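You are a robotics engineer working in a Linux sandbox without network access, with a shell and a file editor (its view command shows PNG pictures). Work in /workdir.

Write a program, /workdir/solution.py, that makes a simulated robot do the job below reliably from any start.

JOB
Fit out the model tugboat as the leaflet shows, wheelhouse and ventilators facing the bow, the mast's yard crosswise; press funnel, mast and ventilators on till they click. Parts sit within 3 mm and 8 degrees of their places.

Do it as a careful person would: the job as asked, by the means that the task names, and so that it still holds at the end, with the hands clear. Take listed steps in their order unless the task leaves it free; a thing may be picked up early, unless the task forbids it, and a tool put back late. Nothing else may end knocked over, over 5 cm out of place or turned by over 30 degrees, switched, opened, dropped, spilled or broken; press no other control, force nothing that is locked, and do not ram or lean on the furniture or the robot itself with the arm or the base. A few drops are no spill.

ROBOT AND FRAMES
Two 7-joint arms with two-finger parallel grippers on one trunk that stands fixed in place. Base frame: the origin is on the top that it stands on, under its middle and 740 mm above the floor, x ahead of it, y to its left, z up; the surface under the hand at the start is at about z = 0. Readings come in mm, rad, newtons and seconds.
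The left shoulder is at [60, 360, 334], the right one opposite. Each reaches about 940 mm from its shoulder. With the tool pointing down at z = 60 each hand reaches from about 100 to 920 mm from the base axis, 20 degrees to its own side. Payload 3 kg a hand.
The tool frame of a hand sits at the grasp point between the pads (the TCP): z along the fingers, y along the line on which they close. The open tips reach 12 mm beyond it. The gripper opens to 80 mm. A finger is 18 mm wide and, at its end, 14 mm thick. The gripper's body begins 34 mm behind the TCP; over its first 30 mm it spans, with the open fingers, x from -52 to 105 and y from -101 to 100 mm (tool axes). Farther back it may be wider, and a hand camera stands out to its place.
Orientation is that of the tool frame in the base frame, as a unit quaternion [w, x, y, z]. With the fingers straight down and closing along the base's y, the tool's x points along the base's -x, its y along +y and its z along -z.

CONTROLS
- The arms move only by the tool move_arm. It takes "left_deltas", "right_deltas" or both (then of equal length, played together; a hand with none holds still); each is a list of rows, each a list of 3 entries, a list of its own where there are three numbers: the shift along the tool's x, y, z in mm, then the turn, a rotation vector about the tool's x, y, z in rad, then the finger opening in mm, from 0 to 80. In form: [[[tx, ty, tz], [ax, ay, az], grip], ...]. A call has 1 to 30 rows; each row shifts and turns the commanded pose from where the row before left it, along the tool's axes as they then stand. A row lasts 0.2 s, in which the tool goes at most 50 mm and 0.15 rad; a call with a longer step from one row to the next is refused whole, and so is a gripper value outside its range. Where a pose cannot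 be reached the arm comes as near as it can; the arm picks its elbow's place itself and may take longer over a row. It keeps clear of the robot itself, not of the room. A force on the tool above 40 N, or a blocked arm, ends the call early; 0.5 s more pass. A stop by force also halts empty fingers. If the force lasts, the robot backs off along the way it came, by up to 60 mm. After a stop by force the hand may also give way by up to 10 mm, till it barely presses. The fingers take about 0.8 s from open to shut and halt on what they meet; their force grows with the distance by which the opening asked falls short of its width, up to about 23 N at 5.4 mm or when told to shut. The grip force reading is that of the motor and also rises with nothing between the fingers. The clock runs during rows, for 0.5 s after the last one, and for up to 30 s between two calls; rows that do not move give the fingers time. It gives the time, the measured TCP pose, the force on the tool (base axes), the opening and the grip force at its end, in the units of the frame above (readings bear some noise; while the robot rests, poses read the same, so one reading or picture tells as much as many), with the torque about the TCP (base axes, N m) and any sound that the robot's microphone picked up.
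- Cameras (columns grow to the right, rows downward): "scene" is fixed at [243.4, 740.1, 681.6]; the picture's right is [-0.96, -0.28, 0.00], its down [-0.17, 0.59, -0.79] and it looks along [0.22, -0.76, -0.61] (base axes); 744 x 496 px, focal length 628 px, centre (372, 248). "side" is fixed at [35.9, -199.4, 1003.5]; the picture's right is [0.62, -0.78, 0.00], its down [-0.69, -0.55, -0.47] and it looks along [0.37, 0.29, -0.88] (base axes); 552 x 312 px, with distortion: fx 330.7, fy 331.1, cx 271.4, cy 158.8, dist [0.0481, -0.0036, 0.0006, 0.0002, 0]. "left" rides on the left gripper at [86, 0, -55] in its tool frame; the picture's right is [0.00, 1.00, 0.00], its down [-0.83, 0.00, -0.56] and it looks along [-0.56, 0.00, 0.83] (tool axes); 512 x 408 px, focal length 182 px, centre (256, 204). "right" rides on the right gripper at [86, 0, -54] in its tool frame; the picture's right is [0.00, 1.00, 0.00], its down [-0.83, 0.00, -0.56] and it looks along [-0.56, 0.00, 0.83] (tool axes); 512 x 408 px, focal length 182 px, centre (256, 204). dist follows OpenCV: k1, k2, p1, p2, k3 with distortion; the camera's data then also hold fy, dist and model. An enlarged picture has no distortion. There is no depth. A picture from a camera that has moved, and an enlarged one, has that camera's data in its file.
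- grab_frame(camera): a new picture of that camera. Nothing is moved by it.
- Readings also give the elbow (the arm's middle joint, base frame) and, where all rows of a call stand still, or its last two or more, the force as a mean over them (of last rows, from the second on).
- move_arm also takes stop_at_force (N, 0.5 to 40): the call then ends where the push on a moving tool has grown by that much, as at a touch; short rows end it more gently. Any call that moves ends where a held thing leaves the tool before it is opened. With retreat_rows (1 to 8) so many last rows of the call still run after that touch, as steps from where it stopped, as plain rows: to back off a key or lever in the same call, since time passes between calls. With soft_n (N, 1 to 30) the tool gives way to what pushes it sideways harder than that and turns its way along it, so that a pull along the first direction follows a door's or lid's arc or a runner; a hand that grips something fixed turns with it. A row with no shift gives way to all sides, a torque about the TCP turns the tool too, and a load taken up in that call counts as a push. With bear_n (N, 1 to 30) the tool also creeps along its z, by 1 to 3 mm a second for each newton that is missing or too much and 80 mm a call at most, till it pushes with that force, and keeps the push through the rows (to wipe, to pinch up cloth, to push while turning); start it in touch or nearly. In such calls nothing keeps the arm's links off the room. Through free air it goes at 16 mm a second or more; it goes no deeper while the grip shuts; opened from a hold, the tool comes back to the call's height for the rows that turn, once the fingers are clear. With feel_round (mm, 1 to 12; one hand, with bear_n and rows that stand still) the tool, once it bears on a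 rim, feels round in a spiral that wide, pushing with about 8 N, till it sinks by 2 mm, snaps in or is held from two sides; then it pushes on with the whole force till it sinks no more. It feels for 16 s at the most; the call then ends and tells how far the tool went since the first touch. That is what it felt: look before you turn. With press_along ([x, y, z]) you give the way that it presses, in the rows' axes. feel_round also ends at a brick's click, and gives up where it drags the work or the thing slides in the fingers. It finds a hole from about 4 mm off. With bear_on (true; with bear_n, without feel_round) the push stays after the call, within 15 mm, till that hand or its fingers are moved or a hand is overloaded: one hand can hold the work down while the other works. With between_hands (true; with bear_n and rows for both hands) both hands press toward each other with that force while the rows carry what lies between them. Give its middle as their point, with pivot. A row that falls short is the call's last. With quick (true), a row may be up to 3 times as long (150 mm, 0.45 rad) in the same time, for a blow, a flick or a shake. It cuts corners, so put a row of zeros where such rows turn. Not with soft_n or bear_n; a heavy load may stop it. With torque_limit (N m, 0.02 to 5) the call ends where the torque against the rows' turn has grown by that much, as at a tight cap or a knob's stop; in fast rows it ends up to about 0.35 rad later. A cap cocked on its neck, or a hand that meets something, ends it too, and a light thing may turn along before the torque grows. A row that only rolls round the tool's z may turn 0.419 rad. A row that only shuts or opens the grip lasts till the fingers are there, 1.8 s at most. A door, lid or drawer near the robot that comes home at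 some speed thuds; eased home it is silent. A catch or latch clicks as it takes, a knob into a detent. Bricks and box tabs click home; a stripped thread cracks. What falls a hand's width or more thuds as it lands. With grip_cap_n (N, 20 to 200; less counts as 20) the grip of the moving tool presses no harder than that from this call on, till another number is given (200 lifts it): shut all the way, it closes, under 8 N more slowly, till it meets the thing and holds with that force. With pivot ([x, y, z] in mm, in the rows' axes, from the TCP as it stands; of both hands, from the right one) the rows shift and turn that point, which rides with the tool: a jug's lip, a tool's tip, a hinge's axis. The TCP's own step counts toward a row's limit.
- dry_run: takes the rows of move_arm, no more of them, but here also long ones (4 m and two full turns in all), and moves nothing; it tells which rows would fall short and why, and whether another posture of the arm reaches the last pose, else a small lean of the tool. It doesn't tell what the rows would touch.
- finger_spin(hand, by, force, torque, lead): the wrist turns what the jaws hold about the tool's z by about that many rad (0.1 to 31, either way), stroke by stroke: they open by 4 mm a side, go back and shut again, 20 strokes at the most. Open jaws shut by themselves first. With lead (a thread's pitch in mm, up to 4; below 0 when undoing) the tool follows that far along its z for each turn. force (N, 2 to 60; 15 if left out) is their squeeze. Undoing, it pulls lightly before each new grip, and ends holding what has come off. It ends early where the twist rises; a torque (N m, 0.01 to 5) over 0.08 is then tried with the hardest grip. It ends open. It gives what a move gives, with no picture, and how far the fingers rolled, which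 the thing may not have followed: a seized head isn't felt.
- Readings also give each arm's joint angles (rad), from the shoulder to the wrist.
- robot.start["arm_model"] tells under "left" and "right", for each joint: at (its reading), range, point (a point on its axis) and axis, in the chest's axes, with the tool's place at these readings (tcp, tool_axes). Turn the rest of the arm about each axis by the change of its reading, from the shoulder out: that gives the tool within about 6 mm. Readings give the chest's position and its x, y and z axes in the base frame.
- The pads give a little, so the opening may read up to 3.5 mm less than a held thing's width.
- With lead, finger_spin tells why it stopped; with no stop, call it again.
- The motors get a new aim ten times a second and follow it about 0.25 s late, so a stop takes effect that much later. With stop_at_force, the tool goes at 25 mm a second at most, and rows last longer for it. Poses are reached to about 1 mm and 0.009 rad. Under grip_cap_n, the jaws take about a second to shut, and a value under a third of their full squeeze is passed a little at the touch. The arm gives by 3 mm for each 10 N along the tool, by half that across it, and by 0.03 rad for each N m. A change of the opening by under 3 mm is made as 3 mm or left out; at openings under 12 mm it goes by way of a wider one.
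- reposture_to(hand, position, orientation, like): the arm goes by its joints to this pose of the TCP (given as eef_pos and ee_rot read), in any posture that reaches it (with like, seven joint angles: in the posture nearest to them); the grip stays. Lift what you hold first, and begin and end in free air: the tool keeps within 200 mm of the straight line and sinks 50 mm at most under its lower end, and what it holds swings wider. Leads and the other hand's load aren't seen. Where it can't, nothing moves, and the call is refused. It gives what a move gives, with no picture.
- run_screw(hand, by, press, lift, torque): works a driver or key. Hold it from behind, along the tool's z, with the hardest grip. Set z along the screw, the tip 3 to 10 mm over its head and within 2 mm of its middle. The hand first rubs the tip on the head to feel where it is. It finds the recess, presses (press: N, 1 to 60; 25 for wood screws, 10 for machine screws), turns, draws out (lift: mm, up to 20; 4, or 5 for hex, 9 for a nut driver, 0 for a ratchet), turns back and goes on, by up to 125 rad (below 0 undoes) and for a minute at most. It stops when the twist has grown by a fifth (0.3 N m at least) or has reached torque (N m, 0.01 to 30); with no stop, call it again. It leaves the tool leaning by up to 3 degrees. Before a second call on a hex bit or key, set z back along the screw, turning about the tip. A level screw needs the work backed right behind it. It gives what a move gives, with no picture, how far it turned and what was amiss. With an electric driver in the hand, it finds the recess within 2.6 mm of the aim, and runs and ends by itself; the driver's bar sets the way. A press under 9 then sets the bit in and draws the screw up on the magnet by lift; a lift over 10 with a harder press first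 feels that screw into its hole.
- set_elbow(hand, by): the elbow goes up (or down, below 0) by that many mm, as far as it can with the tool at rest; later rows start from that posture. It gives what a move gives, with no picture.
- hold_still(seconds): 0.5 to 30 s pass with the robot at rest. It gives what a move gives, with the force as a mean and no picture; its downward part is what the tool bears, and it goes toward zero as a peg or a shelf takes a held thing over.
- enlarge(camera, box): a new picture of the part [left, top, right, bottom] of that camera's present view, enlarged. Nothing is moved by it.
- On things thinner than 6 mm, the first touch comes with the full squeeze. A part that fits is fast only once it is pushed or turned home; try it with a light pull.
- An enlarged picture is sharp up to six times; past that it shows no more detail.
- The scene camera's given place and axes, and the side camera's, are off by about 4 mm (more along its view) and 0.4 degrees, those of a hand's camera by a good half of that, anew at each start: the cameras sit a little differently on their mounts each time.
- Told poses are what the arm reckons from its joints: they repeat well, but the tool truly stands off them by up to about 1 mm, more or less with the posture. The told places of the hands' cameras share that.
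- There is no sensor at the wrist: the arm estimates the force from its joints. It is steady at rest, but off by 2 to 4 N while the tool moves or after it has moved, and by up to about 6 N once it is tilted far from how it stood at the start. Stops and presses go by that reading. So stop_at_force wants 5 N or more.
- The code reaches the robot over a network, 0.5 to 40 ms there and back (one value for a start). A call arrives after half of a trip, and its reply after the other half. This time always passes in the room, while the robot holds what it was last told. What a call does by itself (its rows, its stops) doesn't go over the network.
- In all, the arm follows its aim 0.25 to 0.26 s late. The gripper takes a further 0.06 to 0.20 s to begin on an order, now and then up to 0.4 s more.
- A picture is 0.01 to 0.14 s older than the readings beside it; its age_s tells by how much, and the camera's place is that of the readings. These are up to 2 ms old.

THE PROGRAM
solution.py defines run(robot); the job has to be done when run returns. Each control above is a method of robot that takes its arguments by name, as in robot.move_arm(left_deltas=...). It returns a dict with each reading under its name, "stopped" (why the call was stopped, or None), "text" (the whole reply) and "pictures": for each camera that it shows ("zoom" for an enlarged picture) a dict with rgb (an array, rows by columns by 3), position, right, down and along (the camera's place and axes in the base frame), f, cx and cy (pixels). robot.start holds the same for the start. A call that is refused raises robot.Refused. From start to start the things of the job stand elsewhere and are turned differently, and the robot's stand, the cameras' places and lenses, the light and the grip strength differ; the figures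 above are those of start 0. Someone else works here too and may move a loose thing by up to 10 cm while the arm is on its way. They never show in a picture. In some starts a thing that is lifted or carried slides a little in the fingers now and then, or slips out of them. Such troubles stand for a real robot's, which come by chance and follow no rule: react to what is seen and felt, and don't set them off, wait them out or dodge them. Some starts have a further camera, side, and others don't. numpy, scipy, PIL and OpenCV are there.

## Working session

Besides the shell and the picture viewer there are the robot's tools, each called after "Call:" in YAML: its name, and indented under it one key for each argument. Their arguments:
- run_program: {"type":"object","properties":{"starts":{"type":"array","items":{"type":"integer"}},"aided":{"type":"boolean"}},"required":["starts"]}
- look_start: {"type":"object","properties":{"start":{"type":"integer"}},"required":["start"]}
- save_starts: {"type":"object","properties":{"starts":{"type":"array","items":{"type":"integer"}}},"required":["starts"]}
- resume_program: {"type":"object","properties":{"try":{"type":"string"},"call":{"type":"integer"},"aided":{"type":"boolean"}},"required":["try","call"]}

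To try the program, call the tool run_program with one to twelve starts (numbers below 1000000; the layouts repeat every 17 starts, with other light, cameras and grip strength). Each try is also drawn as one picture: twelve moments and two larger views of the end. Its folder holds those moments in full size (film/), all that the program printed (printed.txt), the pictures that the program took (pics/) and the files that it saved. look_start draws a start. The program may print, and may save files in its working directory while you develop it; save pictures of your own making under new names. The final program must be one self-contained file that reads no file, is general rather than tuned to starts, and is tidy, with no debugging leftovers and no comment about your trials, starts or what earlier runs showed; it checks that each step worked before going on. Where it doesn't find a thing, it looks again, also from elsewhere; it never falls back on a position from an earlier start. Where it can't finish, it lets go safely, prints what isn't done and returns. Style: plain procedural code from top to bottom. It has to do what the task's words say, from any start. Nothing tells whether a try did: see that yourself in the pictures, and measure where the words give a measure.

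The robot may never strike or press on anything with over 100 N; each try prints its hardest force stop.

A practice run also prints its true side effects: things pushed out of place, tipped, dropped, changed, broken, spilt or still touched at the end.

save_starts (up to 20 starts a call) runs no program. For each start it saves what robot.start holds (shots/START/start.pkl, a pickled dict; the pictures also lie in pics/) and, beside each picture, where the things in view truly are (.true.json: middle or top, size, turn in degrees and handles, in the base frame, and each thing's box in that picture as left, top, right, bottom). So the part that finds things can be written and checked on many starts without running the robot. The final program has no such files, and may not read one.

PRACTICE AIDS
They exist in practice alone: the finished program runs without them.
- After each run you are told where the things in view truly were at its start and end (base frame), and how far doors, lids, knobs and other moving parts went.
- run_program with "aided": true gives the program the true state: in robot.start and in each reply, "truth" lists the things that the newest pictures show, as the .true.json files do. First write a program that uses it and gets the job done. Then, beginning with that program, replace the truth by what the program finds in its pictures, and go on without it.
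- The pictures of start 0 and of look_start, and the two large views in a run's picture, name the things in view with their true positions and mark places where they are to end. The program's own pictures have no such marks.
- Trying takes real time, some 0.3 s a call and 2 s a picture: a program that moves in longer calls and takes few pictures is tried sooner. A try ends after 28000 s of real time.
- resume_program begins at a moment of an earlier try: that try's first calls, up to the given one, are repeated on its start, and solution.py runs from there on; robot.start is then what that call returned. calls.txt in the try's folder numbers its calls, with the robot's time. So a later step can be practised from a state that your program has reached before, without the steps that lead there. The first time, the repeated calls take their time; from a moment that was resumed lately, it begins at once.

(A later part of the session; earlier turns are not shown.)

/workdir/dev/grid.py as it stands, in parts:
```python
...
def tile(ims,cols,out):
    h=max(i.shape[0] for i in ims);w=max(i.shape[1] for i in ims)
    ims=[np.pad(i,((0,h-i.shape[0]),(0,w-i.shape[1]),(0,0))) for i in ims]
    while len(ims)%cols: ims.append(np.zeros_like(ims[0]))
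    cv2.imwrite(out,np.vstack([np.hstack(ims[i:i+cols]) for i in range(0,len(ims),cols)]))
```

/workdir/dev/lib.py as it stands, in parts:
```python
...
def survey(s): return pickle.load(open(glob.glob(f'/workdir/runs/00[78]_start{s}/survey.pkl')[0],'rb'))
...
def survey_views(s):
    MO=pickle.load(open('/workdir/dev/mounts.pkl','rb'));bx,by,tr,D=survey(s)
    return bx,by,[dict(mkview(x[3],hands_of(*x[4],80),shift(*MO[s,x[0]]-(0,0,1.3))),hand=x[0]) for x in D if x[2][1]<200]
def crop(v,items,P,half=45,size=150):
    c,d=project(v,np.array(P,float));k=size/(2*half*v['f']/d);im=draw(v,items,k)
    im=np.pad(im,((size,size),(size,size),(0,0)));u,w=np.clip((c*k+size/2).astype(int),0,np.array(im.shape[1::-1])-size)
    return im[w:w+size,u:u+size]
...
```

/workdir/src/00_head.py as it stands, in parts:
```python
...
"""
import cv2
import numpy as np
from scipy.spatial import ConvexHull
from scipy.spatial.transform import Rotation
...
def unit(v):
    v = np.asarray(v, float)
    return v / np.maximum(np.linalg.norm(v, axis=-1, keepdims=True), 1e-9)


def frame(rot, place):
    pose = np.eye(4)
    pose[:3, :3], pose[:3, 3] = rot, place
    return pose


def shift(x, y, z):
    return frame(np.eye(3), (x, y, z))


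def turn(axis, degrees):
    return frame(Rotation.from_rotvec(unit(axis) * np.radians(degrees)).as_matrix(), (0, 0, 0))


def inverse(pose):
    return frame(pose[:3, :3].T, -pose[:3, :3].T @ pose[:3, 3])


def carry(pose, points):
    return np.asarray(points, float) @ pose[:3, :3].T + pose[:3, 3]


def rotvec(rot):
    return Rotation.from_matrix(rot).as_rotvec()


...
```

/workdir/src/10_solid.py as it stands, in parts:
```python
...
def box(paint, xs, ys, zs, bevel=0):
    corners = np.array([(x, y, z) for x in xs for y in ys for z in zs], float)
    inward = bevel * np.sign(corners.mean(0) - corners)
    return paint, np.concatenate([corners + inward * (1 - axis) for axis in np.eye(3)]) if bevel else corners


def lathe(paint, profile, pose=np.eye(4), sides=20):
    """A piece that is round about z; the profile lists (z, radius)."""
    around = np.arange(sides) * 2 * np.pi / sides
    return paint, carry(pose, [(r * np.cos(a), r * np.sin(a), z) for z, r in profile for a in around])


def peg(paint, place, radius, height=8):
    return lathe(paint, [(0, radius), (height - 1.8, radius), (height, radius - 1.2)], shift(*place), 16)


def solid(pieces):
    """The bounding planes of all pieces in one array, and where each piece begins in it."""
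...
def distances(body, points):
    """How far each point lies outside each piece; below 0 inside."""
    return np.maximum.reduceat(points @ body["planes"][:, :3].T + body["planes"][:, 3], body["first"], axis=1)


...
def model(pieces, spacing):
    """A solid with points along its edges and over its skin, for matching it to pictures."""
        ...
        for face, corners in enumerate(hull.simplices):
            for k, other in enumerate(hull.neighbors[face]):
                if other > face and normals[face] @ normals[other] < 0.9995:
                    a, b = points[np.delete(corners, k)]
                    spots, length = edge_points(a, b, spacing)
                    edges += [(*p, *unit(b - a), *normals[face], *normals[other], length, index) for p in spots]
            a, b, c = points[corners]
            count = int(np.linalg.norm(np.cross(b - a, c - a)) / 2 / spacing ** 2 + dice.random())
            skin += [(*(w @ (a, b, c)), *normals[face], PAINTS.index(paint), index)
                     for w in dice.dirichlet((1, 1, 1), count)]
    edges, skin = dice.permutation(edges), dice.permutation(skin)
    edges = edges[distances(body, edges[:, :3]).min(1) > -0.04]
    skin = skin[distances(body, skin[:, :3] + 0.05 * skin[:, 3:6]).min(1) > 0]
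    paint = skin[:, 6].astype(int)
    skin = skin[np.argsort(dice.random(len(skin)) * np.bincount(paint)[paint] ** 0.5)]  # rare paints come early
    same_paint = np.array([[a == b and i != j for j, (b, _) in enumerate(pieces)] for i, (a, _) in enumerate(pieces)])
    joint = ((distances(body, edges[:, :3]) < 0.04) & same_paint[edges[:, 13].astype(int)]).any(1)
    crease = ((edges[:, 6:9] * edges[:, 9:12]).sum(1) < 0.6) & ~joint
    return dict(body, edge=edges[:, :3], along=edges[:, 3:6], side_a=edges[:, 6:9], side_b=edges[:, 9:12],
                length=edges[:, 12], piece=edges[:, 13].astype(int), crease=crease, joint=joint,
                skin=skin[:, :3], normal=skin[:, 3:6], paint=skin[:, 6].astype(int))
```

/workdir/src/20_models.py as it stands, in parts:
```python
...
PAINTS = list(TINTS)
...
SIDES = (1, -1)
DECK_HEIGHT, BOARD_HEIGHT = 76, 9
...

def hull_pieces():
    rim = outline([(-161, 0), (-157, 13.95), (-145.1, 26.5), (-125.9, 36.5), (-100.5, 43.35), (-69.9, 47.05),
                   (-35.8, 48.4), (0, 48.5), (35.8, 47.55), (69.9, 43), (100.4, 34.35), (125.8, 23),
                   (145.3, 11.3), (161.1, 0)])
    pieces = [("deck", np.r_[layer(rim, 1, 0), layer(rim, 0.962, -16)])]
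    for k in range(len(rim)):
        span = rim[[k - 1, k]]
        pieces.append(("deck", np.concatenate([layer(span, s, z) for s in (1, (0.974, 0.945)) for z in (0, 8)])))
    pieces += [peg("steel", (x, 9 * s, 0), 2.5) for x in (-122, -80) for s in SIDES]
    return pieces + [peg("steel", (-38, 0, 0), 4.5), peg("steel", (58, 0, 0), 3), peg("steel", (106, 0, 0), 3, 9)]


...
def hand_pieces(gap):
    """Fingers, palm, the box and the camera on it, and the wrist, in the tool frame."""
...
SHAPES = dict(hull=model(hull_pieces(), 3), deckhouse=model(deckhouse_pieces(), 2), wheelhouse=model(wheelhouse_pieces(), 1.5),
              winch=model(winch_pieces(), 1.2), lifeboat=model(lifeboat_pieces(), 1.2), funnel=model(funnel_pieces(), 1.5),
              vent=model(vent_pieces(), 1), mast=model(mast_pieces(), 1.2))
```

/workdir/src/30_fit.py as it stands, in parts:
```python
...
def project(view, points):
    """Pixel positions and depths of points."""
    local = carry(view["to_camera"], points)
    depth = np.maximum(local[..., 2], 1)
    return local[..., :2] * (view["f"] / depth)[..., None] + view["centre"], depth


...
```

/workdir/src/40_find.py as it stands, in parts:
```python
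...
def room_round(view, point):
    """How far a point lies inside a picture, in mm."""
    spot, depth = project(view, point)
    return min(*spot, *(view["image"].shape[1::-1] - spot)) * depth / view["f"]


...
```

```bash
cd /workdir; cat dev/lib.py dev/det.py dev/base.py dev/kin0.py
```

```text
import sys,glob,pickle,os
sys.path.insert(0,'/workdir/dev')
from grid import tile
for f in ('00_head','10_solid','20_models','25_room','30_fit','40_find'): exec(open(f'/workdir/src/{f}.py').read())
def mkview(z,hands=(),corr=None):
    cam=frame(np.array([z['right'],z['down'],z['along']]).T,z['position'])
    u,_,vt=np.linalg.svd(cam[:3,:3]);cam[:3,:3]=u@vt
    if corr is not None: cam=cam@corr
    return dict(image=cv2.GaussianBlur(z['rgb'].astype(np.float32),(0,0),1.0),rgb=z['rgb'],to_camera=inverse(cam),eye=cam[:3,3],f=z['f'],centre=np.array([z['cx'],z['cy']])-0.5,hands=list(hands))
def hands_of(p,R,gap): return [(solid(hand_pieces(gap)[:9]),frame(R,p))]
def draw(view,items,scale=1,others=(),crop=None):
    im=np.clip(255*(view['rgb'][:,:,::-1]/255.*1.15)**0.8,0,255).astype(np.uint8)
    im=cv2.resize(im,None,fx=scale,fy=scale,interpolation=cv2.INTER_CUBIC)
    for shape,pose in items:
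        ch=facing_edges(shape,carry(inverse(pose),view['eye']))
        ch=ch[in_sight(shape,pose,view,shape['edge'][ch],list(others))]
        for u,v in project(view,carry(pose,shape['edge'][ch]))[0]:
            cv2.circle(im,(int(((u+.5)*scale-.5)*16),int(((v+.5)*scale-.5)*16)),12,(255,0,255),-1,cv2.LINE_AA,4)
    return im

def quatR(q): return Rotation.from_quat(list(q[1:])+[q[0]]).as_matrix()
def survey(s): return pickle.load(open(glob.glob(f'/workdir/runs/00[78]_start{s}/survey.pkl')[0],'rb'))
KIND={'deckhouse':'deckhouse','wheelhouse':'wheelhouse','towing winch':'winch','lifeboat':'lifeboat','funnel':'funnel','cowl ventilator':'vent','mast':'mast'}
def truth(s):
    import json
    T={}
    for f in glob.glob(f'/workdir/shots/{s}/pics/*.true.json'):
        for t in json.load(open(f))['things']: T[t['name'],tuple(t['centre'])]=t
    for t in survey(s)[2]:
        if not any(n==t['name'] and np.linalg.norm(np.subtract(c,t['centre']))<4 for n,c in T): T[t['name'],tuple(t['centre'])]=t
    return [dict(t,kind=KIND[t['name']]) for t in T.values() if t['name'] in KIND]
def survey_views(s):
    MO=pickle.load(open('/workdir/dev/mounts.pkl','rb'));bx,by,tr,D=survey(s)
    return bx,by,[dict(mkview(x[3],hands_of(*x[4],80),shift(*MO[s,x[0]]-(0,0,1.3))),hand=x[0]) for x in D if x[2][1]<200]
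def crop(v,items,P,half=45,size=150):
    c,d=project(v,np.array(P,float));k=size/(2*half*v['f']/d);im=draw(v,items,k)
    im=np.pad(im,((size,size),(size,size),(0,0)));u,w=np.clip((c*k+size/2).astype(int),0,np.array(im.shape[1::-1])-size)
    return im[w:w+size,u:u+size]
def add_tints(V):
    for h in ('left','right'):
        f=np.concatenate([tints(v['image'][::4,::4]).reshape(-1,3) for v in V if v['hand']==h])
        ref=np.median(f[f[:,0]<-.15],0)
        for v in V:
            if v['hand']==h: v['tint']=tints(v['image'])-ref
import sys,time
from lib import *
from multiprocessing import Pool
cv2.setNumThreads(1)
def one(s):
    bx,by,V=survey_views(s);add_tints(V);out=[];T=truth(s);t0=time.time()
    PLACES['board']=shift(bx,by,0);others=[(SHAPES['hull'],shift(bx+55,by,76)@turn(Z,90))]
    for k in ('deckhouse','funnel','wheelhouse','lifeboat','winch','mast','vent','vent'):
        M=SHAPES[k];sc,P=search(k,V,others)
        if P is None: print(s,k,'none');continue
        others.append((M,P));c=carry(P,M['middle'])
        e=min((c-t['centre'] for t in T if t['kind']==k),key=np.linalg.norm)
        v=max(V,key=lambda v:v['f']/project(v,c)[1]*min(1,room_round(v,c)/M['radius']))
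        out.append((s,k,P,sc,e,crop(v,[(M,P)],c,M['radius']+8,110),time.time()-t0))
    return out
if __name__=='__main__':
    R=sum(Pool(2).map(one,range(17),1),[]);print('time',max(r[6] for r in R),np.mean([r[6] for r in R[7::8]]))
    pickle.dump([r[:5] for r in R],open('/workdir/dev/poses.pkl','wb'))
    R.sort(key=lambda r:(r[1],r[0]))
    for r in R:
        if r[3]<.42 or np.linalg.norm(r[4][:2])>4: print(r[0],r[1],round(r[3],2),r[4].round(1))
    tile([r[5] for r in R],17,'/tmp/m.png')
import numpy as np, cv2, pickle, time
from scipy.spatial.transform import Rotation as Rot

def quat_R(q):
    return Rot.from_quat([q[1],q[2],q[3],q[0]]).as_matrix()
def R_quat(R):
    q=Rot.from_matrix(R).as_quat(); return [float(q[3]),float(q[0]),float(q[1]),float(q[2])]
def rz(a): return Rot.from_rotvec([0,0,np.radians(a)]).as_matrix()
def ry(a): return Rot.from_rotvec([0,np.radians(a),0]).as_matrix()
def rx(a): return Rot.from_rotvec([np.radians(a),0,0]).as_matrix()
DOWN=np.diag([-1.,1,-1])
S={}
def pose(h):
    r=S['last']; return np.array(r[h+'_eef_pos'],float),quat_R(r[h+'_ee_rot'])
def rows_to(p0,R0,p1,R1,grip,step=45,turn=0.14):
    rv=Rot.from_matrix(R0.T@R1).as_rotvec()
    n=max(1,int(np.ceil(max(np.linalg.norm(p1-p0)/step,np.linalg.norm(rv)/turn))))
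    rows=[];R=R0
    for i in range(n):
        rows.append([list(map(float,R.T@(p1-p0)/n)),list(map(float,rv/n)),float(grip)])
        R=R@Rot.from_rotvec(rv/n).as_matrix()
    return rows
def goto(robot,h,p,R,grip=80,**kw):
    p0,R0=pose(h)
    rows=rows_to(p0,R0,np.array(p,float),R,grip)
    for i in range(0,len(rows),30):
        S['last']=robot.move_arm(**{h+'_deltas':rows[i:i+30]},**kw)
    p0,R0=pose(h)
    print(h,'goto',np.round(p,1),'err',np.round(p0-p,1),np.round(Rot.from_matrix(R0.T@R).as_rotvec(),3),S['last']['stopped'],'q',S['last'][h+'_joint angles'])
    return S['last']
def proj(c,P):
    d=np.asarray(P,float)-c['position']
    z=d@c['along']
    return np.stack([c['cx']+c['f']*(d@c['right'])/z,c['cy']+c['f']*(d@c['down'])/z],-1)
def zoom_at(robot,cam,c,P,w,h=None):
    u,v=proj(c,P); h=h or w
    H,W=c['rgb'].shape[:2]
    l=int(np.clip(u-w/2,0,W-w));t=int(np.clip(v-h/2,0,H-h))
    r=robot.enlarge(camera=cam,box=[l,t,l+w,t+h])
    return r['pictures']['zoom']
CAM_P=np.array([86.,0,-55]); CAM_A=np.array([-0.5623,0,0.8269])
def view_pose(P,dist,az,el,up=0):
    """camera looks at P from distance dist; az: direction it looks in (deg), el: 90 straight down"""
    R=rz(az)@ry(el+up-55.8)@DOWN
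    d=rz(az)@np.array([np.cos(np.radians(el)),0,-np.sin(np.radians(el))])
    C=np.asarray(P,float)-dist*d
    return C-R@CAM_P,R
def cam_at(robot,h):
    p,R=pose(h)
    return dict(position=p+R@CAM_P,right=R@[0,1,0],down=R@[-0.8269,0,-0.5623],along=R@CAM_A,f=181.7,cx=256,cy=204,rgb=np.zeros((408,512,1)))
def rot_about(axis, angles):
    K=np.array([[0,-axis[2],axis[1]],[axis[2],0,-axis[0]],[-axis[1],axis[0],0]])
    a=np.asarray(angles)[:,None,None]
    return np.eye(3)+np.sin(a)*K+(1-np.cos(a))*(K@K)
ARM={}
def load_arms(start):
    for h in ('left','right'):
        m=start['arm_model'][h];C=np.array(start['chest axes']).T;c=np.array(start['chest position'])
        ax=np.array(m['axis'])@C.T;ax/=np.linalg.norm(ax,axis=1)[:,None]
        ARM[h]=dict(at=np.array(m['at']),lo=np.array(m['range'])[:,0],hi=np.array(m['range'])[:,1],axis=ax,point=np.array(m['point'])@C.T+c,tcp=C@m['tcp']+c,R=C@np.array(m['tool_axes']).T)
def fk(h,Q):
    m=ARM[h];Q=np.atleast_2d(Q);n=len(Q)
    R=np.tile(np.eye(3),(n,1,1));t=np.zeros((n,3));pts=[];axs=[]
    for j in range(7):
        p=R@m['point'][j]+t;pts.append(p);axs.append(R@m['axis'][j])
        R=R@rot_about(m['axis'][j],Q[:,j]-m['at'][j]);t=p-R@m['point'][j]
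    return R@m['tcp']+t,R@m['R'],np.stack(pts,1),np.stack(axs,1)
def ik(h,p,R,Q,iters=60,relax=0.1):
    m=ARM[h];Q=np.array(Q,float)
    for it in range(iters):
        pp,RR,pts,axs=fk(h,Q)
        e=np.concatenate([(p-pp)/300,Rot.from_matrix(R@RR.transpose(0,2,1)).as_rotvec()],1)
        J=np.concatenate([np.cross(axs,pp[:,None]-pts)/300,axs],2).transpose(0,2,1)
        Ji=J.transpose(0,2,1)@np.linalg.inv(J@J.transpose(0,2,1)+1e-3*np.eye(6))
        g=np.zeros_like(Q)
        if it<iters-8:
            g=relax*(3*np.clip(m['lo']+0.6-Q,0,None)-3*np.clip(Q-m['hi']+0.6,0,None)); g[:,2]-=relax*Q[:,2]
        d=(Ji@(e-(J@g[...,None])[...,0])[...,None])[...,0]+g
        Q=np.clip(Q+d/np.maximum(1,np.abs(d).max(1,keepdims=True)/0.4),m['lo'],m['hi'])
    return Q,np.linalg.norm(e,axis=1)
def best_ik(h,p,R):
    m=ARM[h];s=m['point'][0];a=np.arctan2(p[1]-s[1],p[0]-s[0])*m['axis'][0][2]
    seeds=[[a,0.1,0,2.2,q5,1.2,q7] for q5 in (0,1.3,-1.3) for q7 in (-2.8,-0.8,1.2)]
    Q,e=ik(h,np.array(p,float),R,seeds)
    mar=np.minimum(Q-m['lo'],m['hi']-Q).min(1)
    el=fk(h,Q)[2][:,3]
    c=np.where((e<3e-3)&(mar>0.03)&(el[:,1]>-520),np.abs(Q[:,2])+0.3*np.abs(Q[:,4])-2*np.minimum(mar,0.5),99)
    return Q[c.argmin()] if c.min()<99 else None
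def jump(robot,h,p,R):
    q=best_ik(h,p,R)
    if q is None: print(h,'no ik',np.round(p));return False
    try: S['last']=robot.reposture_to(hand=h,position=list(map(float,p)),orientation=R_quat(R),like=list(map(float,q)))
    except robot.Refused as e: print('refused',e);return False
    p0,R0=pose(h)
    print(h,'jump',np.round(p),'err',np.round(p0-p,1),S['last']['stopped'],np.round(q,2),np.round(S['last'][h+'_joint angles']-q,2),'t',S['last']['time'])
    return True
```

View /workdir/start0/pics/000_scene.png

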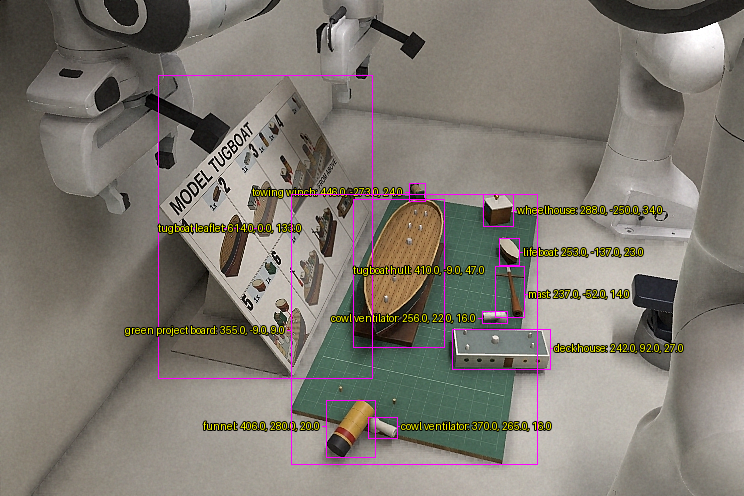

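```bash
cd /workdir; python3 -c "
import pickle,numpy as np
s=pickle.load(open('shots/0/start.pkl','rb'))
np.set_printoptions(precision=3,suppress=True,linewidth=150)
print(s.keys())
for k,v in s['arm_model']['right'].items(): print(k,np.array(v))
P=pickle.load(open('dev/poses.pkl','rb'))
import sys;sys.path.insert(0,'dev')
from lib import *
for st in range(17):
    bx,by,_,_=survey(st)
    print(st,(round(bx),round(by)),' '.join('%s(%d,%d)'%(k[:3],*carry(p,SHAPES[k]['middle'])[:2]) for s_,k,p,sc,e in P if s_==st))
for st in range(17):
    s=pickle.load(open(f'shots/{st}/start.pkl','rb'));print(st,np.round(s['left_eef_pos']),np.round(s['right_eef_pos']),s['chest position'])
"; cat runs/005_start0/calls.txt | head -20; tail -20 runs/006_start0/printed.txt | cut -c1-250
```

```text
dict_keys(['stopped', 'text', 'time', 'left_eef_pos', 'left_ee_rot', 'left_wrist_force', 'left_moment', 'left_finger_gap', 'left_grip_force', 'left_joint angles', 'left_elbow', 'right_eef_pos', 'right_ee_rot', 'right_wrist_force', 'right_moment', 'right_finger_gap', 'right_grip_force', 'right_joint angles', 'right_elbow', 'chest position', 'chest axes', 'pictures', 'arm_model'])
at [ 0.322 -0.048  0.097  2.232  0.006  0.96   0.417]
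range [[-2.862  2.862]
 [-1.728  1.728]
 [-2.862  2.862]
 [ 0.105  3.037]
 [-2.862  2.862]
 [-0.576  3.124]
 [-3.648  2.077]]
point [[  60.  -360.     0. ]
 [  60.  -360.     0. ]
 [  45.6 -364.8  315.7]
 [ 120.9 -331.2  319.6]
 [ 451.4 -184.7  166. ]
 [ 451.4 -184.7  166. ]
 [ 531.6 -149.3   58.8]]
axis [[ 0.     0.     1.   ]
 [-0.317  0.949  0.   ]
 [-0.045 -0.015  0.999]
 [-0.407  0.913 -0.005]
 [ 0.748  0.33  -0.576]
 [-0.404  0.915  0.   ]
 [-0.002 -0.001 -1.   ]]
slides [False False False False False False False]
tcp [ 531.4 -149.3  -41.2]
tool_axes [[-1.     0.002  0.002]
 [ 0.002  1.    -0.001]
 [-0.002 -0.001 -1.   ]]
0 (355, -9) dec(240,93) fun(406,281) whe(286,-249) lif(251,-135) win(445,-272) mas(236,-50) ven(255,22) ven(370,267)
1 (355, 41) dec(305,90) fun(334,311) whe(195,46) lif(255,-167) win(508,-226) mas(393,-194) ven(437,305) ven(300,214)
2 (305, -59) dec(202,52) fun(288,195) whe(228,-227) lif(225,-301) win(276,-128) mas(286,-306) ven(285,47) ven(452,-290)
3 (355, -9) dec(206,220) fun(330,174) whe(226,-56) lif(305,-39) win(284,-212) mas(231,-231) ven(285,97) ven(177,139)
4 (355, -59) dec(422,234) fun(154,-22) whe(485,-296) lif(285,-291) win(332,-182) mas(257,-187) ven(221,212) ven(217,-79)
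5 (305, -159) dec(161,125) fun(440,61) whe(176,-143) lif(281,-421) win(251,-111) mas(240,-377) ven(386,111) ven(335,105)
6 (355, -9) dec(246,71) fun(314,173) whe(311,-70) lif(195,-170) win(241,-232) mas(474,-266) ven(279,276) ven(520,294)
7 (355, -109) dec(203,-16) fun(510,241) whe(479,-404) lif(369,-400) win(202,-228) mas(328,-281) ven(232,122) ven(262,85)
8 (305, -59) dec(177,-19) fun(319,188) whe(197,-306) lif(184,-190) win(246,-208) mas(395,-325) ven(166,153) ven(218,221)
9 (305, -9) dec(173,60) fun(176,258) whe(260,172) lif(179,-170) win(271,36) mas(248,-196) ven(152,206) ven(275,-10)
10 (355, -9) dec(256,117) fun(406,219) whe(297,-89) lif(256,-187) win(422,-163) mas(209,-98) ven(301,257) ven(473,243)
11 (355, -9) dec(243,51) fun(253,160) whe(328,219) lif(286,-124) win(237,-239) mas(199,-153) ven(197,196) ven(461,276)
12 (255, -9) dec(299,291) fun(224,211) whe(97,-65) lif(192,-184) win(244,-276) mas(116,-171) ven(234,260) ven(100,-14)
13 (355, -9) dec(371,248) fun(260,260) whe(312,-257) lif(257,-249) win(325,-100) mas(206,-176) ven(217,257) ven(201,79)
14 (305, -59) dec(231,69) fun(379,199) whe(195,-63) lif(184,-219) win(256,-199) mas(447,-318) ven(430,162) ven(297,235)
15 (305, -9) dec(218,69) fun(377,225) whe(264,-38) lif(223,-116) win(150,-169) mas(358,-242) ven(234,135) ven(208,183)
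16 (355, 41) dec(208,143) fun(256,292) whe(411,-185) lif(302,-189) win(178,54) mas(475,-240) ven(302,261) ven(404,283)
0 [645. 251. 331.] [ 531. -149.  293.] [0.2, -0.1, 334.0]
1 [546. 368. 344.] [556. -59. 335.] [-0.1, -0.1, 334.0]
2 [504. 198. 310.] [ 584. -224.  384.] [-0.0, 0.1, 334.1]
3 [546. 337. 387.] [ 557. -121.  353.] [0.0, -0.1, 334.1]
4 [492. 264. 284.] [ 641. -185.  356.] [0.1, -0.1, 334.0]
5 [641. 233. 326.] [ 541. -251.  335.] [0.2, 0.0, 334.1]
6 [549. 392. 282.] [479. -77. 352.] [-0.2, -0.1, 334.0]
7 [595. 211. 376.] [ 482. -194.  377.] [-0.1, 0.0, 333.9]
8 [538. 340. 315.] [ 612. -151.  370.] [-0.0, -0.0, 333.9]
9 [474. 449. 317.] [568.  28. 337.] [0.0, 0.0, 333.8]
10 [467. 302. 305.] [ 635. -112.  377.] [0.1, -0.2, 334.0]
11 [532. 273. 361.] [ 625. -196.  324.] [0.0, 0.0, 334.0]
12 [512. 313. 310.] [ 577. -122.  293.] [0.2, 0.1, 334.0]
13 [405. 470. 388.] [484.  34. 363.] [0.0, 0.0, 334.1]
14 [484. 285. 310.] [ 603. -205.  283.] [0.1, -0.1, 334.1]
15 [561. 397. 281.] [479. -76. 375.] [0.0, 0.1, 334.0]
16 [440. 508. 339.] [486.  17. 327.] [0.0, -0.0, 334.0]
1 2.0 s move_arm
2 3.7 s reposture_to
3 6.6 s reposture_to
4 6.6 s enlarge
5 6.7 s enlarge
6 9.6 s reposture_to
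7 9.6 s enlarge
8 9.6 s enlarge
9 11.0 s move_arm
10 11.7 s move_arm
11 11.7 s enlarge
12 11.8 s enlarge
13 12.9 s move_arm
14 13.7 s move_arm
15 13.7 s enlarge
16 13.8 s enlarge
17 15.1 s move_arm
18 17.7 s reposture_to
19 17.8 s enlarge
20 17.8 s enlarge
right goto [408. 286.  27.] err [-0.2  0.2  0.6] [0.    0.    0.001] None q [1.045, 0.993, 0.042, 1.332, -0.045, 0.819, -0.194]
funnel 27.0 22.9
right goto [408. 286. 177.] err [-0.1 -1.2 -0.9] [ 0.002  0.001 -0.   ] None q [1.051, 0.738, 0.033, 1.379, -0.024, 1.023, -0.204]
right jump [300. -40. 220.] err [ 0.2 -0.2  0.4] None [ 0.93 -0.27 -0.    2.69 -0.    0.72  0.93] [ 0.01  0.   -0.01 -0.   -0.    0.    0.  ] t 305.4
left jump [300.  68. 273.] err [-0.5 -0.4 -0.3] None [ 0.72 -0.58 -0.02  2.96  1.62  0.7  -2.2 ] [-0.01 -0.    0.02  0.    0.01  0.    0.  ] t 308.7
right jump [300. -40. 220.] err [ 0.2 -0.1  0. ] None [ 1.49 -0.32 -0.58  2.68 -0.25  0.74 -3.6 ] [ 0.  0. -0. -0.  0.  0.  0.] t 315.6
right jump [300. -40. 220.] err [-0.1 -0.2  0.3] None [ 0.77 -0.27  0.16  2.69  0.06  0.72  1.67] [-0.02 -0.    0.02 -0.    0.01  0.   -0.01] t 323.4
right jump [300. -40. 220.] err [-0.2  0.3  0. ] None [ 0.93 -0.27 -0.    2.69 -0.    0.72  0.93] [-0.02  0.    0.02 -0.    0.    0.    0.  ] t 325.2
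right jump [300. -40. 220.] err [ 0.1 -0.6 -0.1] None [ 0.93 -0.27  0.    2.69  0.    0.72  0.14] [-0.  0.  0.  0.  0.  0.  0.] t 327.1
right jump [300. -40. 220.] err [-0.2 -0.6 -0.2] None [ 0.93 -0.27  0.    2.69  0.    0.72 -0.64] [ 0.03 -0.   -0.03  0.   -0.01 -0.01  0.01] t 328.9
right jump [300. -40. 220.] err [0.1 0.1 0.5] None [ 0.93 -0.27 -0.    2.69 -0.    0.72 -2.04] [ 0.02 -0.   -0.02 -0.   -0.01  0.    0.01] t 331.7
refused it found no way there; nothing moved
refused it found no way there; nothing moved
refused it found no way there; nothing moved
right jump [300. -40. 220.] err [ 0.2 -0.5 -0.3] None [ 0.93 -0.27 -0.    2.69 -0.    0.72  0.93] [-0.03 -0.    0.03  0.    0.01 -0.01 -0.01] t 336.6
left jump [400. 480. 330.] err [-0.4  0.3 -0.1] None [-0.34 -0.58 -0.    2.64 -0.    1.09 -0.34] [ 0.01  0.   -0.01 -0.   -0.01  0.    0.01] t 339.9
right jump [408. 286. 177.] err [-0.4 -0.2  0. ] None [ 1.08  0.74 -0.01  1.37  0.    1.03 -0.22] [-0.04 -0.    0.05  0.   -0.04 -0.    0.02] t 342.8
right goto [408. 286.  47.] err [1.5 0.2 0.5] [ 0.002  0.004 -0.002] None q [1.061, 0.953, 0.017, 1.351, -0.016, 0.834, -0.208]
right goto [408. 286.  28.] err [-0.5 -0.4  0.6] [-0.004 -0.005 -0.   ] None q [1.066, 0.991, 0.014, 1.333, -0.023, 0.822, -0.201]
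right goto [408. 286. 177.] err [-0.6 -0.7  0.2] [ 0.  0. -0.] None q [1.051, 0.738, 0.035, 1.375, -0.028, 1.028, -0.199]
```

```bash
cd /workdir; python3 - <<'E'
import re
p='src/00_head.py';s=open(p).read()
s=s.replace("import cv2\n","from functools import lru_cache\n\nimport cv2\n")
open(p,'w').write(s)
p='src/10_solid.py';s=open(p).read()
s=s.replace('''                length=edges[:, 12], piece=edges[:, 13].astype(int), crease=crease, joint=joint,
                skin=skin[:, :3], normal=skin[:, 3:6], paint=skin[:, 6].astype(int))''','''                length=edges[:, 12], crease=crease, joint=joint, skin=skin[:, :3], normal=skin[:, 3:6],
                paint=skin[:, 6].astype(int), dots=np.r_[edges[:60 + len(edges) // 5, :3], skin[:len(skin) // 8, :3]])''')
s=s.replace('''            skin += [(*(w @ (a, b, c)), *normals[face], PAINTS.index(paint), index)
                     for w in dice.dirichlet((1, 1, 1), count)]''','''            skin += [(*(w @ (a, b, c)), *normals[face], PAINTS.index(paint)) for w in dice.dirichlet((1, 1, 1), count)]''')
open(p,'w').write(s)
E
cat > src/25_room.py <<'E'
# ---------------------------------------------------------------- the room

BOARD_HALF = np.array([140, 275])
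PLACES = {}  # poses of the board, the hull and the parts, as last seen


def kind_of(name):
    return name.split()[0]


def things(*without):
    """The hull and the parts whose places are known, as (shape, pose) pairs."""
    return [(SHAPES[kind_of(name)], pose) for name, pose in PLACES.items() if name not in ("board", *without)]


def room():
    """What has to be kept clear of besides the parts. Till the board is found, that is all that is low."""
    pieces = [lathe("", [(0, 55), (700, 55)], sides=8)]
    pieces += [lathe("", [(0, 100), (60, 80), (400, 75)], shift(45, 360 * s, 0), 8) for s in SIDES]
    pieces.append(box("", (-900, 1200), (-1200, 1200), (-500, 0 if "hull" in PLACES else 270)))
    if "hull" in PLACES:
        leaflet = [(x, y, z) for x, z in ((168, 0), (345, 275), (400, 275), (400, 0)) for y in (-285, 285)]
        furniture = [("", leaflet), box("", (380, 900), (-900, 900), (0, 1200)), box("", (-900, 900), (-900, -630), (0, 1200)),
                     box("", (135, 900), (-900, 900), (690, 1200)), *board_pieces()]
        pieces += [(paint, carry(PLACES["board"], points)) for paint, points in furniture]
        pieces.append(("", carry(PLACES["hull"], box("", (-120, 120), (-38, 38), (-DECK_HEIGHT, -16))[1])))
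    return solid(pieces)


def scene(*without):
    """The room, and dots all over the things in it."""
    return room(), np.concatenate([np.zeros((1, 3))] + [carry(pose, shape["dots"]) for shape, pose in things(*without)])


def clearance(body, pose, surroundings, enough=30):
    """How far a body in a pose stays off its surroundings, up to what is enough."""
    walls, dots = surroundings
    points = carry(pose, body["dots"])
    gap = min(enough, distances(walls, np.r_[points, carry(pose, body["corners"])]).min())
    dots = dots[((dots > points.min(0) - gap - 10) & (dots < points.max(0) + gap + 10)).all(1)]
    return min(gap, distances(body, carry(inverse(pose), dots)).min()) if gap > 0 and len(dots) else gap


@lru_cache(None)
def hand_body(gap, sweep=0):
    """The hand with that opening, drawn out backward by sweep to cover its way in or out."""
    return model([(paint, np.unique(np.r_[points, points - sweep * Z], axis=0)) for paint, points in hand_pieces(gap)], 7)


E
cat > src/50_arms.py <<'E'
# ---------------------------------------------------------------- the arms

HANDS = ("left", "right")
ARMS = {}  # the joints and the camera of each arm
NOW = {}  # the latest readings
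DOWN = turn(Y, 180)
LINK_RADIUS = 62


def learn_joints(hand):
    chest, told = frame(np.transpose(NOW["chest axes"]), NOW["chest position"]), NOW["arm_model"][hand]
    low, high = np.transpose(told["range"])
    return dict(at=np.array(told["at"]), low=low, high=high, point=carry(chest, told["point"]),
                axis=unit(told["axis"]) @ chest[:3, :3].T, tool=chest @ frame(np.transpose(told["tool_axes"]), told["tcp"]))


def tool_pose(hand):
    return frame(Rotation.from_quat(np.roll(NOW[hand + "_ee_rot"], -1)).as_matrix(), NOW[hand + "_eef_pos"])


def posture_of(hand):
    return np.array(NOW[hand + "_joint angles"], float)


def forward(hand, postures):
    """Tool poses, joint places and joint axes for rows of joint angles."""
    arm, places, axes = ARMS[hand], [], []
    moved = np.tile(np.eye(4), (len(postures), 1, 1))
    for point, axis, angle in zip(arm["point"], arm["axis"], (postures - arm["at"]).T):
        places.append(moved[:, :3, :3] @ point + moved[:, :3, 3])
        axes.append(moved[:, :3, :3] @ axis)
        moved[:, :3, :3] = moved[:, :3, :3] @ Rotation.from_rotvec(np.outer(angle, axis)).as_matrix()
        moved[:, :3, 3] = places[-1] - moved[:, :3, :3] @ point
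    return moved @ arm["tool"], np.stack(places, 1), np.stack(axes, 1)


def solve(hand, goals, seeds, rounds=36):
    """Joint angles near the seeds that put the tool on the goals, and whether they do."""
    arm, postures = ARMS[hand], np.array(seeds, float)
    for left in range(rounds, 0, -1):
        tools, places, axes = forward(hand, postures)
        error = np.c_[(goals[:, :3, 3] - tools[:, :3, 3]) / 300, rotvec(goals[:, :3, :3] @ tools[:, :3, :3].transpose(0, 2, 1))]
        slopes = np.concatenate([np.cross(axes, tools[:, None, :3, 3] - places) / 300, axes], 2)
        drift = 0.3 * (np.clip(postures, arm["low"] + 0.5, arm["high"] - 0.5) - postures)
        drift[:, 2] += 0.3 * (seeds[:, 2] - postures[:, 2])
        drift *= left > 8
        square = slopes.transpose(0, 2, 1) @ slopes + 1e-3 * np.eye(6)
        step = drift + (slopes @ np.linalg.solve(square, (error - (drift[:, None] @ slopes)[:, 0])[..., None]))[..., 0]
        postures = np.clip(postures + step / np.maximum(1, np.abs(step).max(1, keepdims=True) / 0.4), arm["low"], arm["high"])
    return postures, np.linalg.norm(error, axis=1) < 3e-3


def link_balls(hand, postures):
    """The middles of balls that cover an arm from its elbow to its wrist."""
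    tools, places, axes = forward(hand, postures)
    balls = [places[:, joint] + 60 * s * axes[:, joint] for joint in (3, 5) for s in SIDES]
    balls += [places[:, 3] + part * (places[:, 5] - places[:, 3]) for part in np.linspace(0, 1, 6)]
    return np.stack(balls + [tools[:, :3, 3] - 185 * tools[:, :3, 2]], 1)


def arm_clearance(hand, postures, surroundings):
    """How far the links stay off the room and the things in it."""
    balls = link_balls(hand, postures)
    walls, dots = surroundings
    gaps = np.minimum(distances(walls, balls.reshape(-1, 3)).min(1), cKDTree(dots[::5]).query(balls.reshape(-1, 3))[0])
    return gaps.reshape(balls.shape[:2]).min(1) - LINK_RADIUS


def strain(hand, postures):
    """How awkward postures are: near a joint's end, stretched out, or with a straight wrist or a low elbow."""
    arm = ARMS[hand]
    spare = np.minimum(postures - arm["low"], arm["high"] - postures)
    spare[:, 3] = np.minimum(spare[:, 3] + 0.05, postures[:, 3] - 0.55)
    spare[:, 5] = np.minimum(spare[:, 5], postures[:, 5] - 0.1)
    cost = 12 * (np.clip(0.45 - spare, 0, 1) ** 2).sum(1) + 0.5 * postures[:, 2] ** 2 + 0.08 * postures[:, 4] ** 2
    return np.where(spare.min(1) > 0.08, cost, np.inf)


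def postures_for(hand, ways, surroundings):
    """For ways of a few near tool poses each, the best posture at each way's last pose, and its cost."""
    ways = np.asarray(ways)
    seeds = np.array([(-0.8 * elbow, 0.3, elbow, 2.0, wrist, 1.2, roll) for elbow, wrist in
                      ((0, 0), (0, 1.4), (0, -1.4), (0.7, -1), (-0.7, 1), (0.7, 1), (-0.7, -1)) for roll in (-2.6, -0.8, 1.0)])
    postures = np.tile(seeds, (len(ways), 1))
    goals = np.repeat(ways, len(seeds), 0)
    outward = goals[:, 0, :2, 3] - 190 * goals[:, 0, :2, 2] - ARMS[hand]["point"][0, :2]
    postures[:, 0] += np.arctan2(outward[:, 1], outward[:, 0])
    costs = np.zeros(len(goals))
    for k in range(ways.shape[1]):
        alive = np.isfinite(costs)
        if alive.any():
            postures[alive], reached = solve(hand, goals[alive, k], postures[alive], 14 if k else 36)
            clear = arm_clearance(hand, postures[alive], surroundings) > 20
            costs[alive] = np.maximum(costs[alive], np.where(reached & clear, strain(hand, postures[alive]), np.inf))
    costs += 0.04 * np.abs(postures - posture_of(hand)).max(1)
    best = costs.reshape(len(ways), -1).argmin(1) + len(seeds) * np.arange(len(ways))
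    return postures[best], costs[best]


E
sed -i 's/^from scipy.spatial import ConvexHull/from scipy.spatial import ConvexHull, cKDTree/' src/00_head.py
python3 - <<'E'
p='/workdir/src/20_models.py';s=open(p).read()
s=s.replace('''def hull_pieces():''','''def board_pieces():
    return [box("board", (-140, 140), (-275, 275), (0, BOARD_HEIGHT))]


def hull_pieces():''')
open(p,'w').write(s)
E
cd dev; python3 - <<'E'
from lib import *
for k,v in SHAPES.items(): print(k,len(v['dots']),len(v['edge']),len(v['skin']),len(v['planes']),len(v['corners']))
import time;t=time.time();b=hand_body(20,60);print(len(b['dots']),len(b['planes']),len(b['corners']),time.time()-t)
# dowels
ims=[]
for s in (2,3,13,15):
    bx,by,V=survey_views(s)
    for P in ((bx+87,by+227,12),(bx+87,by-227,12),(bx+15,by+227,12)):
        v=max(V,key=lambda v:v['f']/project(v,np.array(P,float))[1]*min(1,room_round(v,np.array(P,float))/30))
        ims.append(crop(v,[(model([peg('white',(0,0,0),2.5)],1),shift(P[0],P[1],9))],P,25,130))
tile(ims,6,'/tmp/m.png')
E
```

```text
hull 1558 2610 7814 422 596
deckhouse 1120 1748 5693 278 400
wheelhouse 743 832 4138 68 92
winch 801 1180 4043 80 96
lifeboat 718 1152 3425 106 88
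funnel 840 1888 3230 136 256
vent 533 1145 1957 170 260
mast 938 2782 2581 164 264
649 110 272 0.05591940879821777
```

View /tmp/m.png

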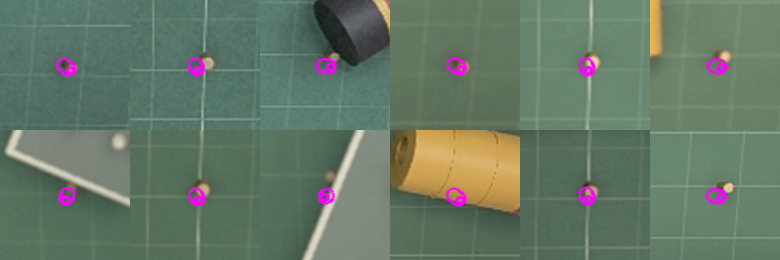

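```bash
cd /workdir/dev; python3 - <<'E'
from lib import *
M=model([lathe('white',[(0,2.5),(8,2.5)],sides=16)],0.5)
for P in ((86,226),(87,-225),(18,229)):
    R=[]
    for s in (1,2,3,7,8,9,11,14,15):
        bx,by,V=survey_views(s);c=np.array((bx+P[0],by+P[1],9.))
        V=[v for v in V if room_round(v,c)>10]
        p,sh=fit(M,shift(*c),V,(),(3,2,1.5,1),(3,1),np.eye(6)[:3],0.3)
        R.append([*(p[:3,3]-(bx,by,0)),sh])
    print(np.median(R,0).round(1),np.std(R,0).round(1))
E
```

```text
[ 85.3 227.5  10.2   0.6] [1.  1.1 3.1 0.1]
[  84.4 -225.     8.7    0.7] [1.3 1.1 1.2 0.1]
[ 15.5 230.1   7.5   0.3] [2.4 0.9 1.8 0.1]
```

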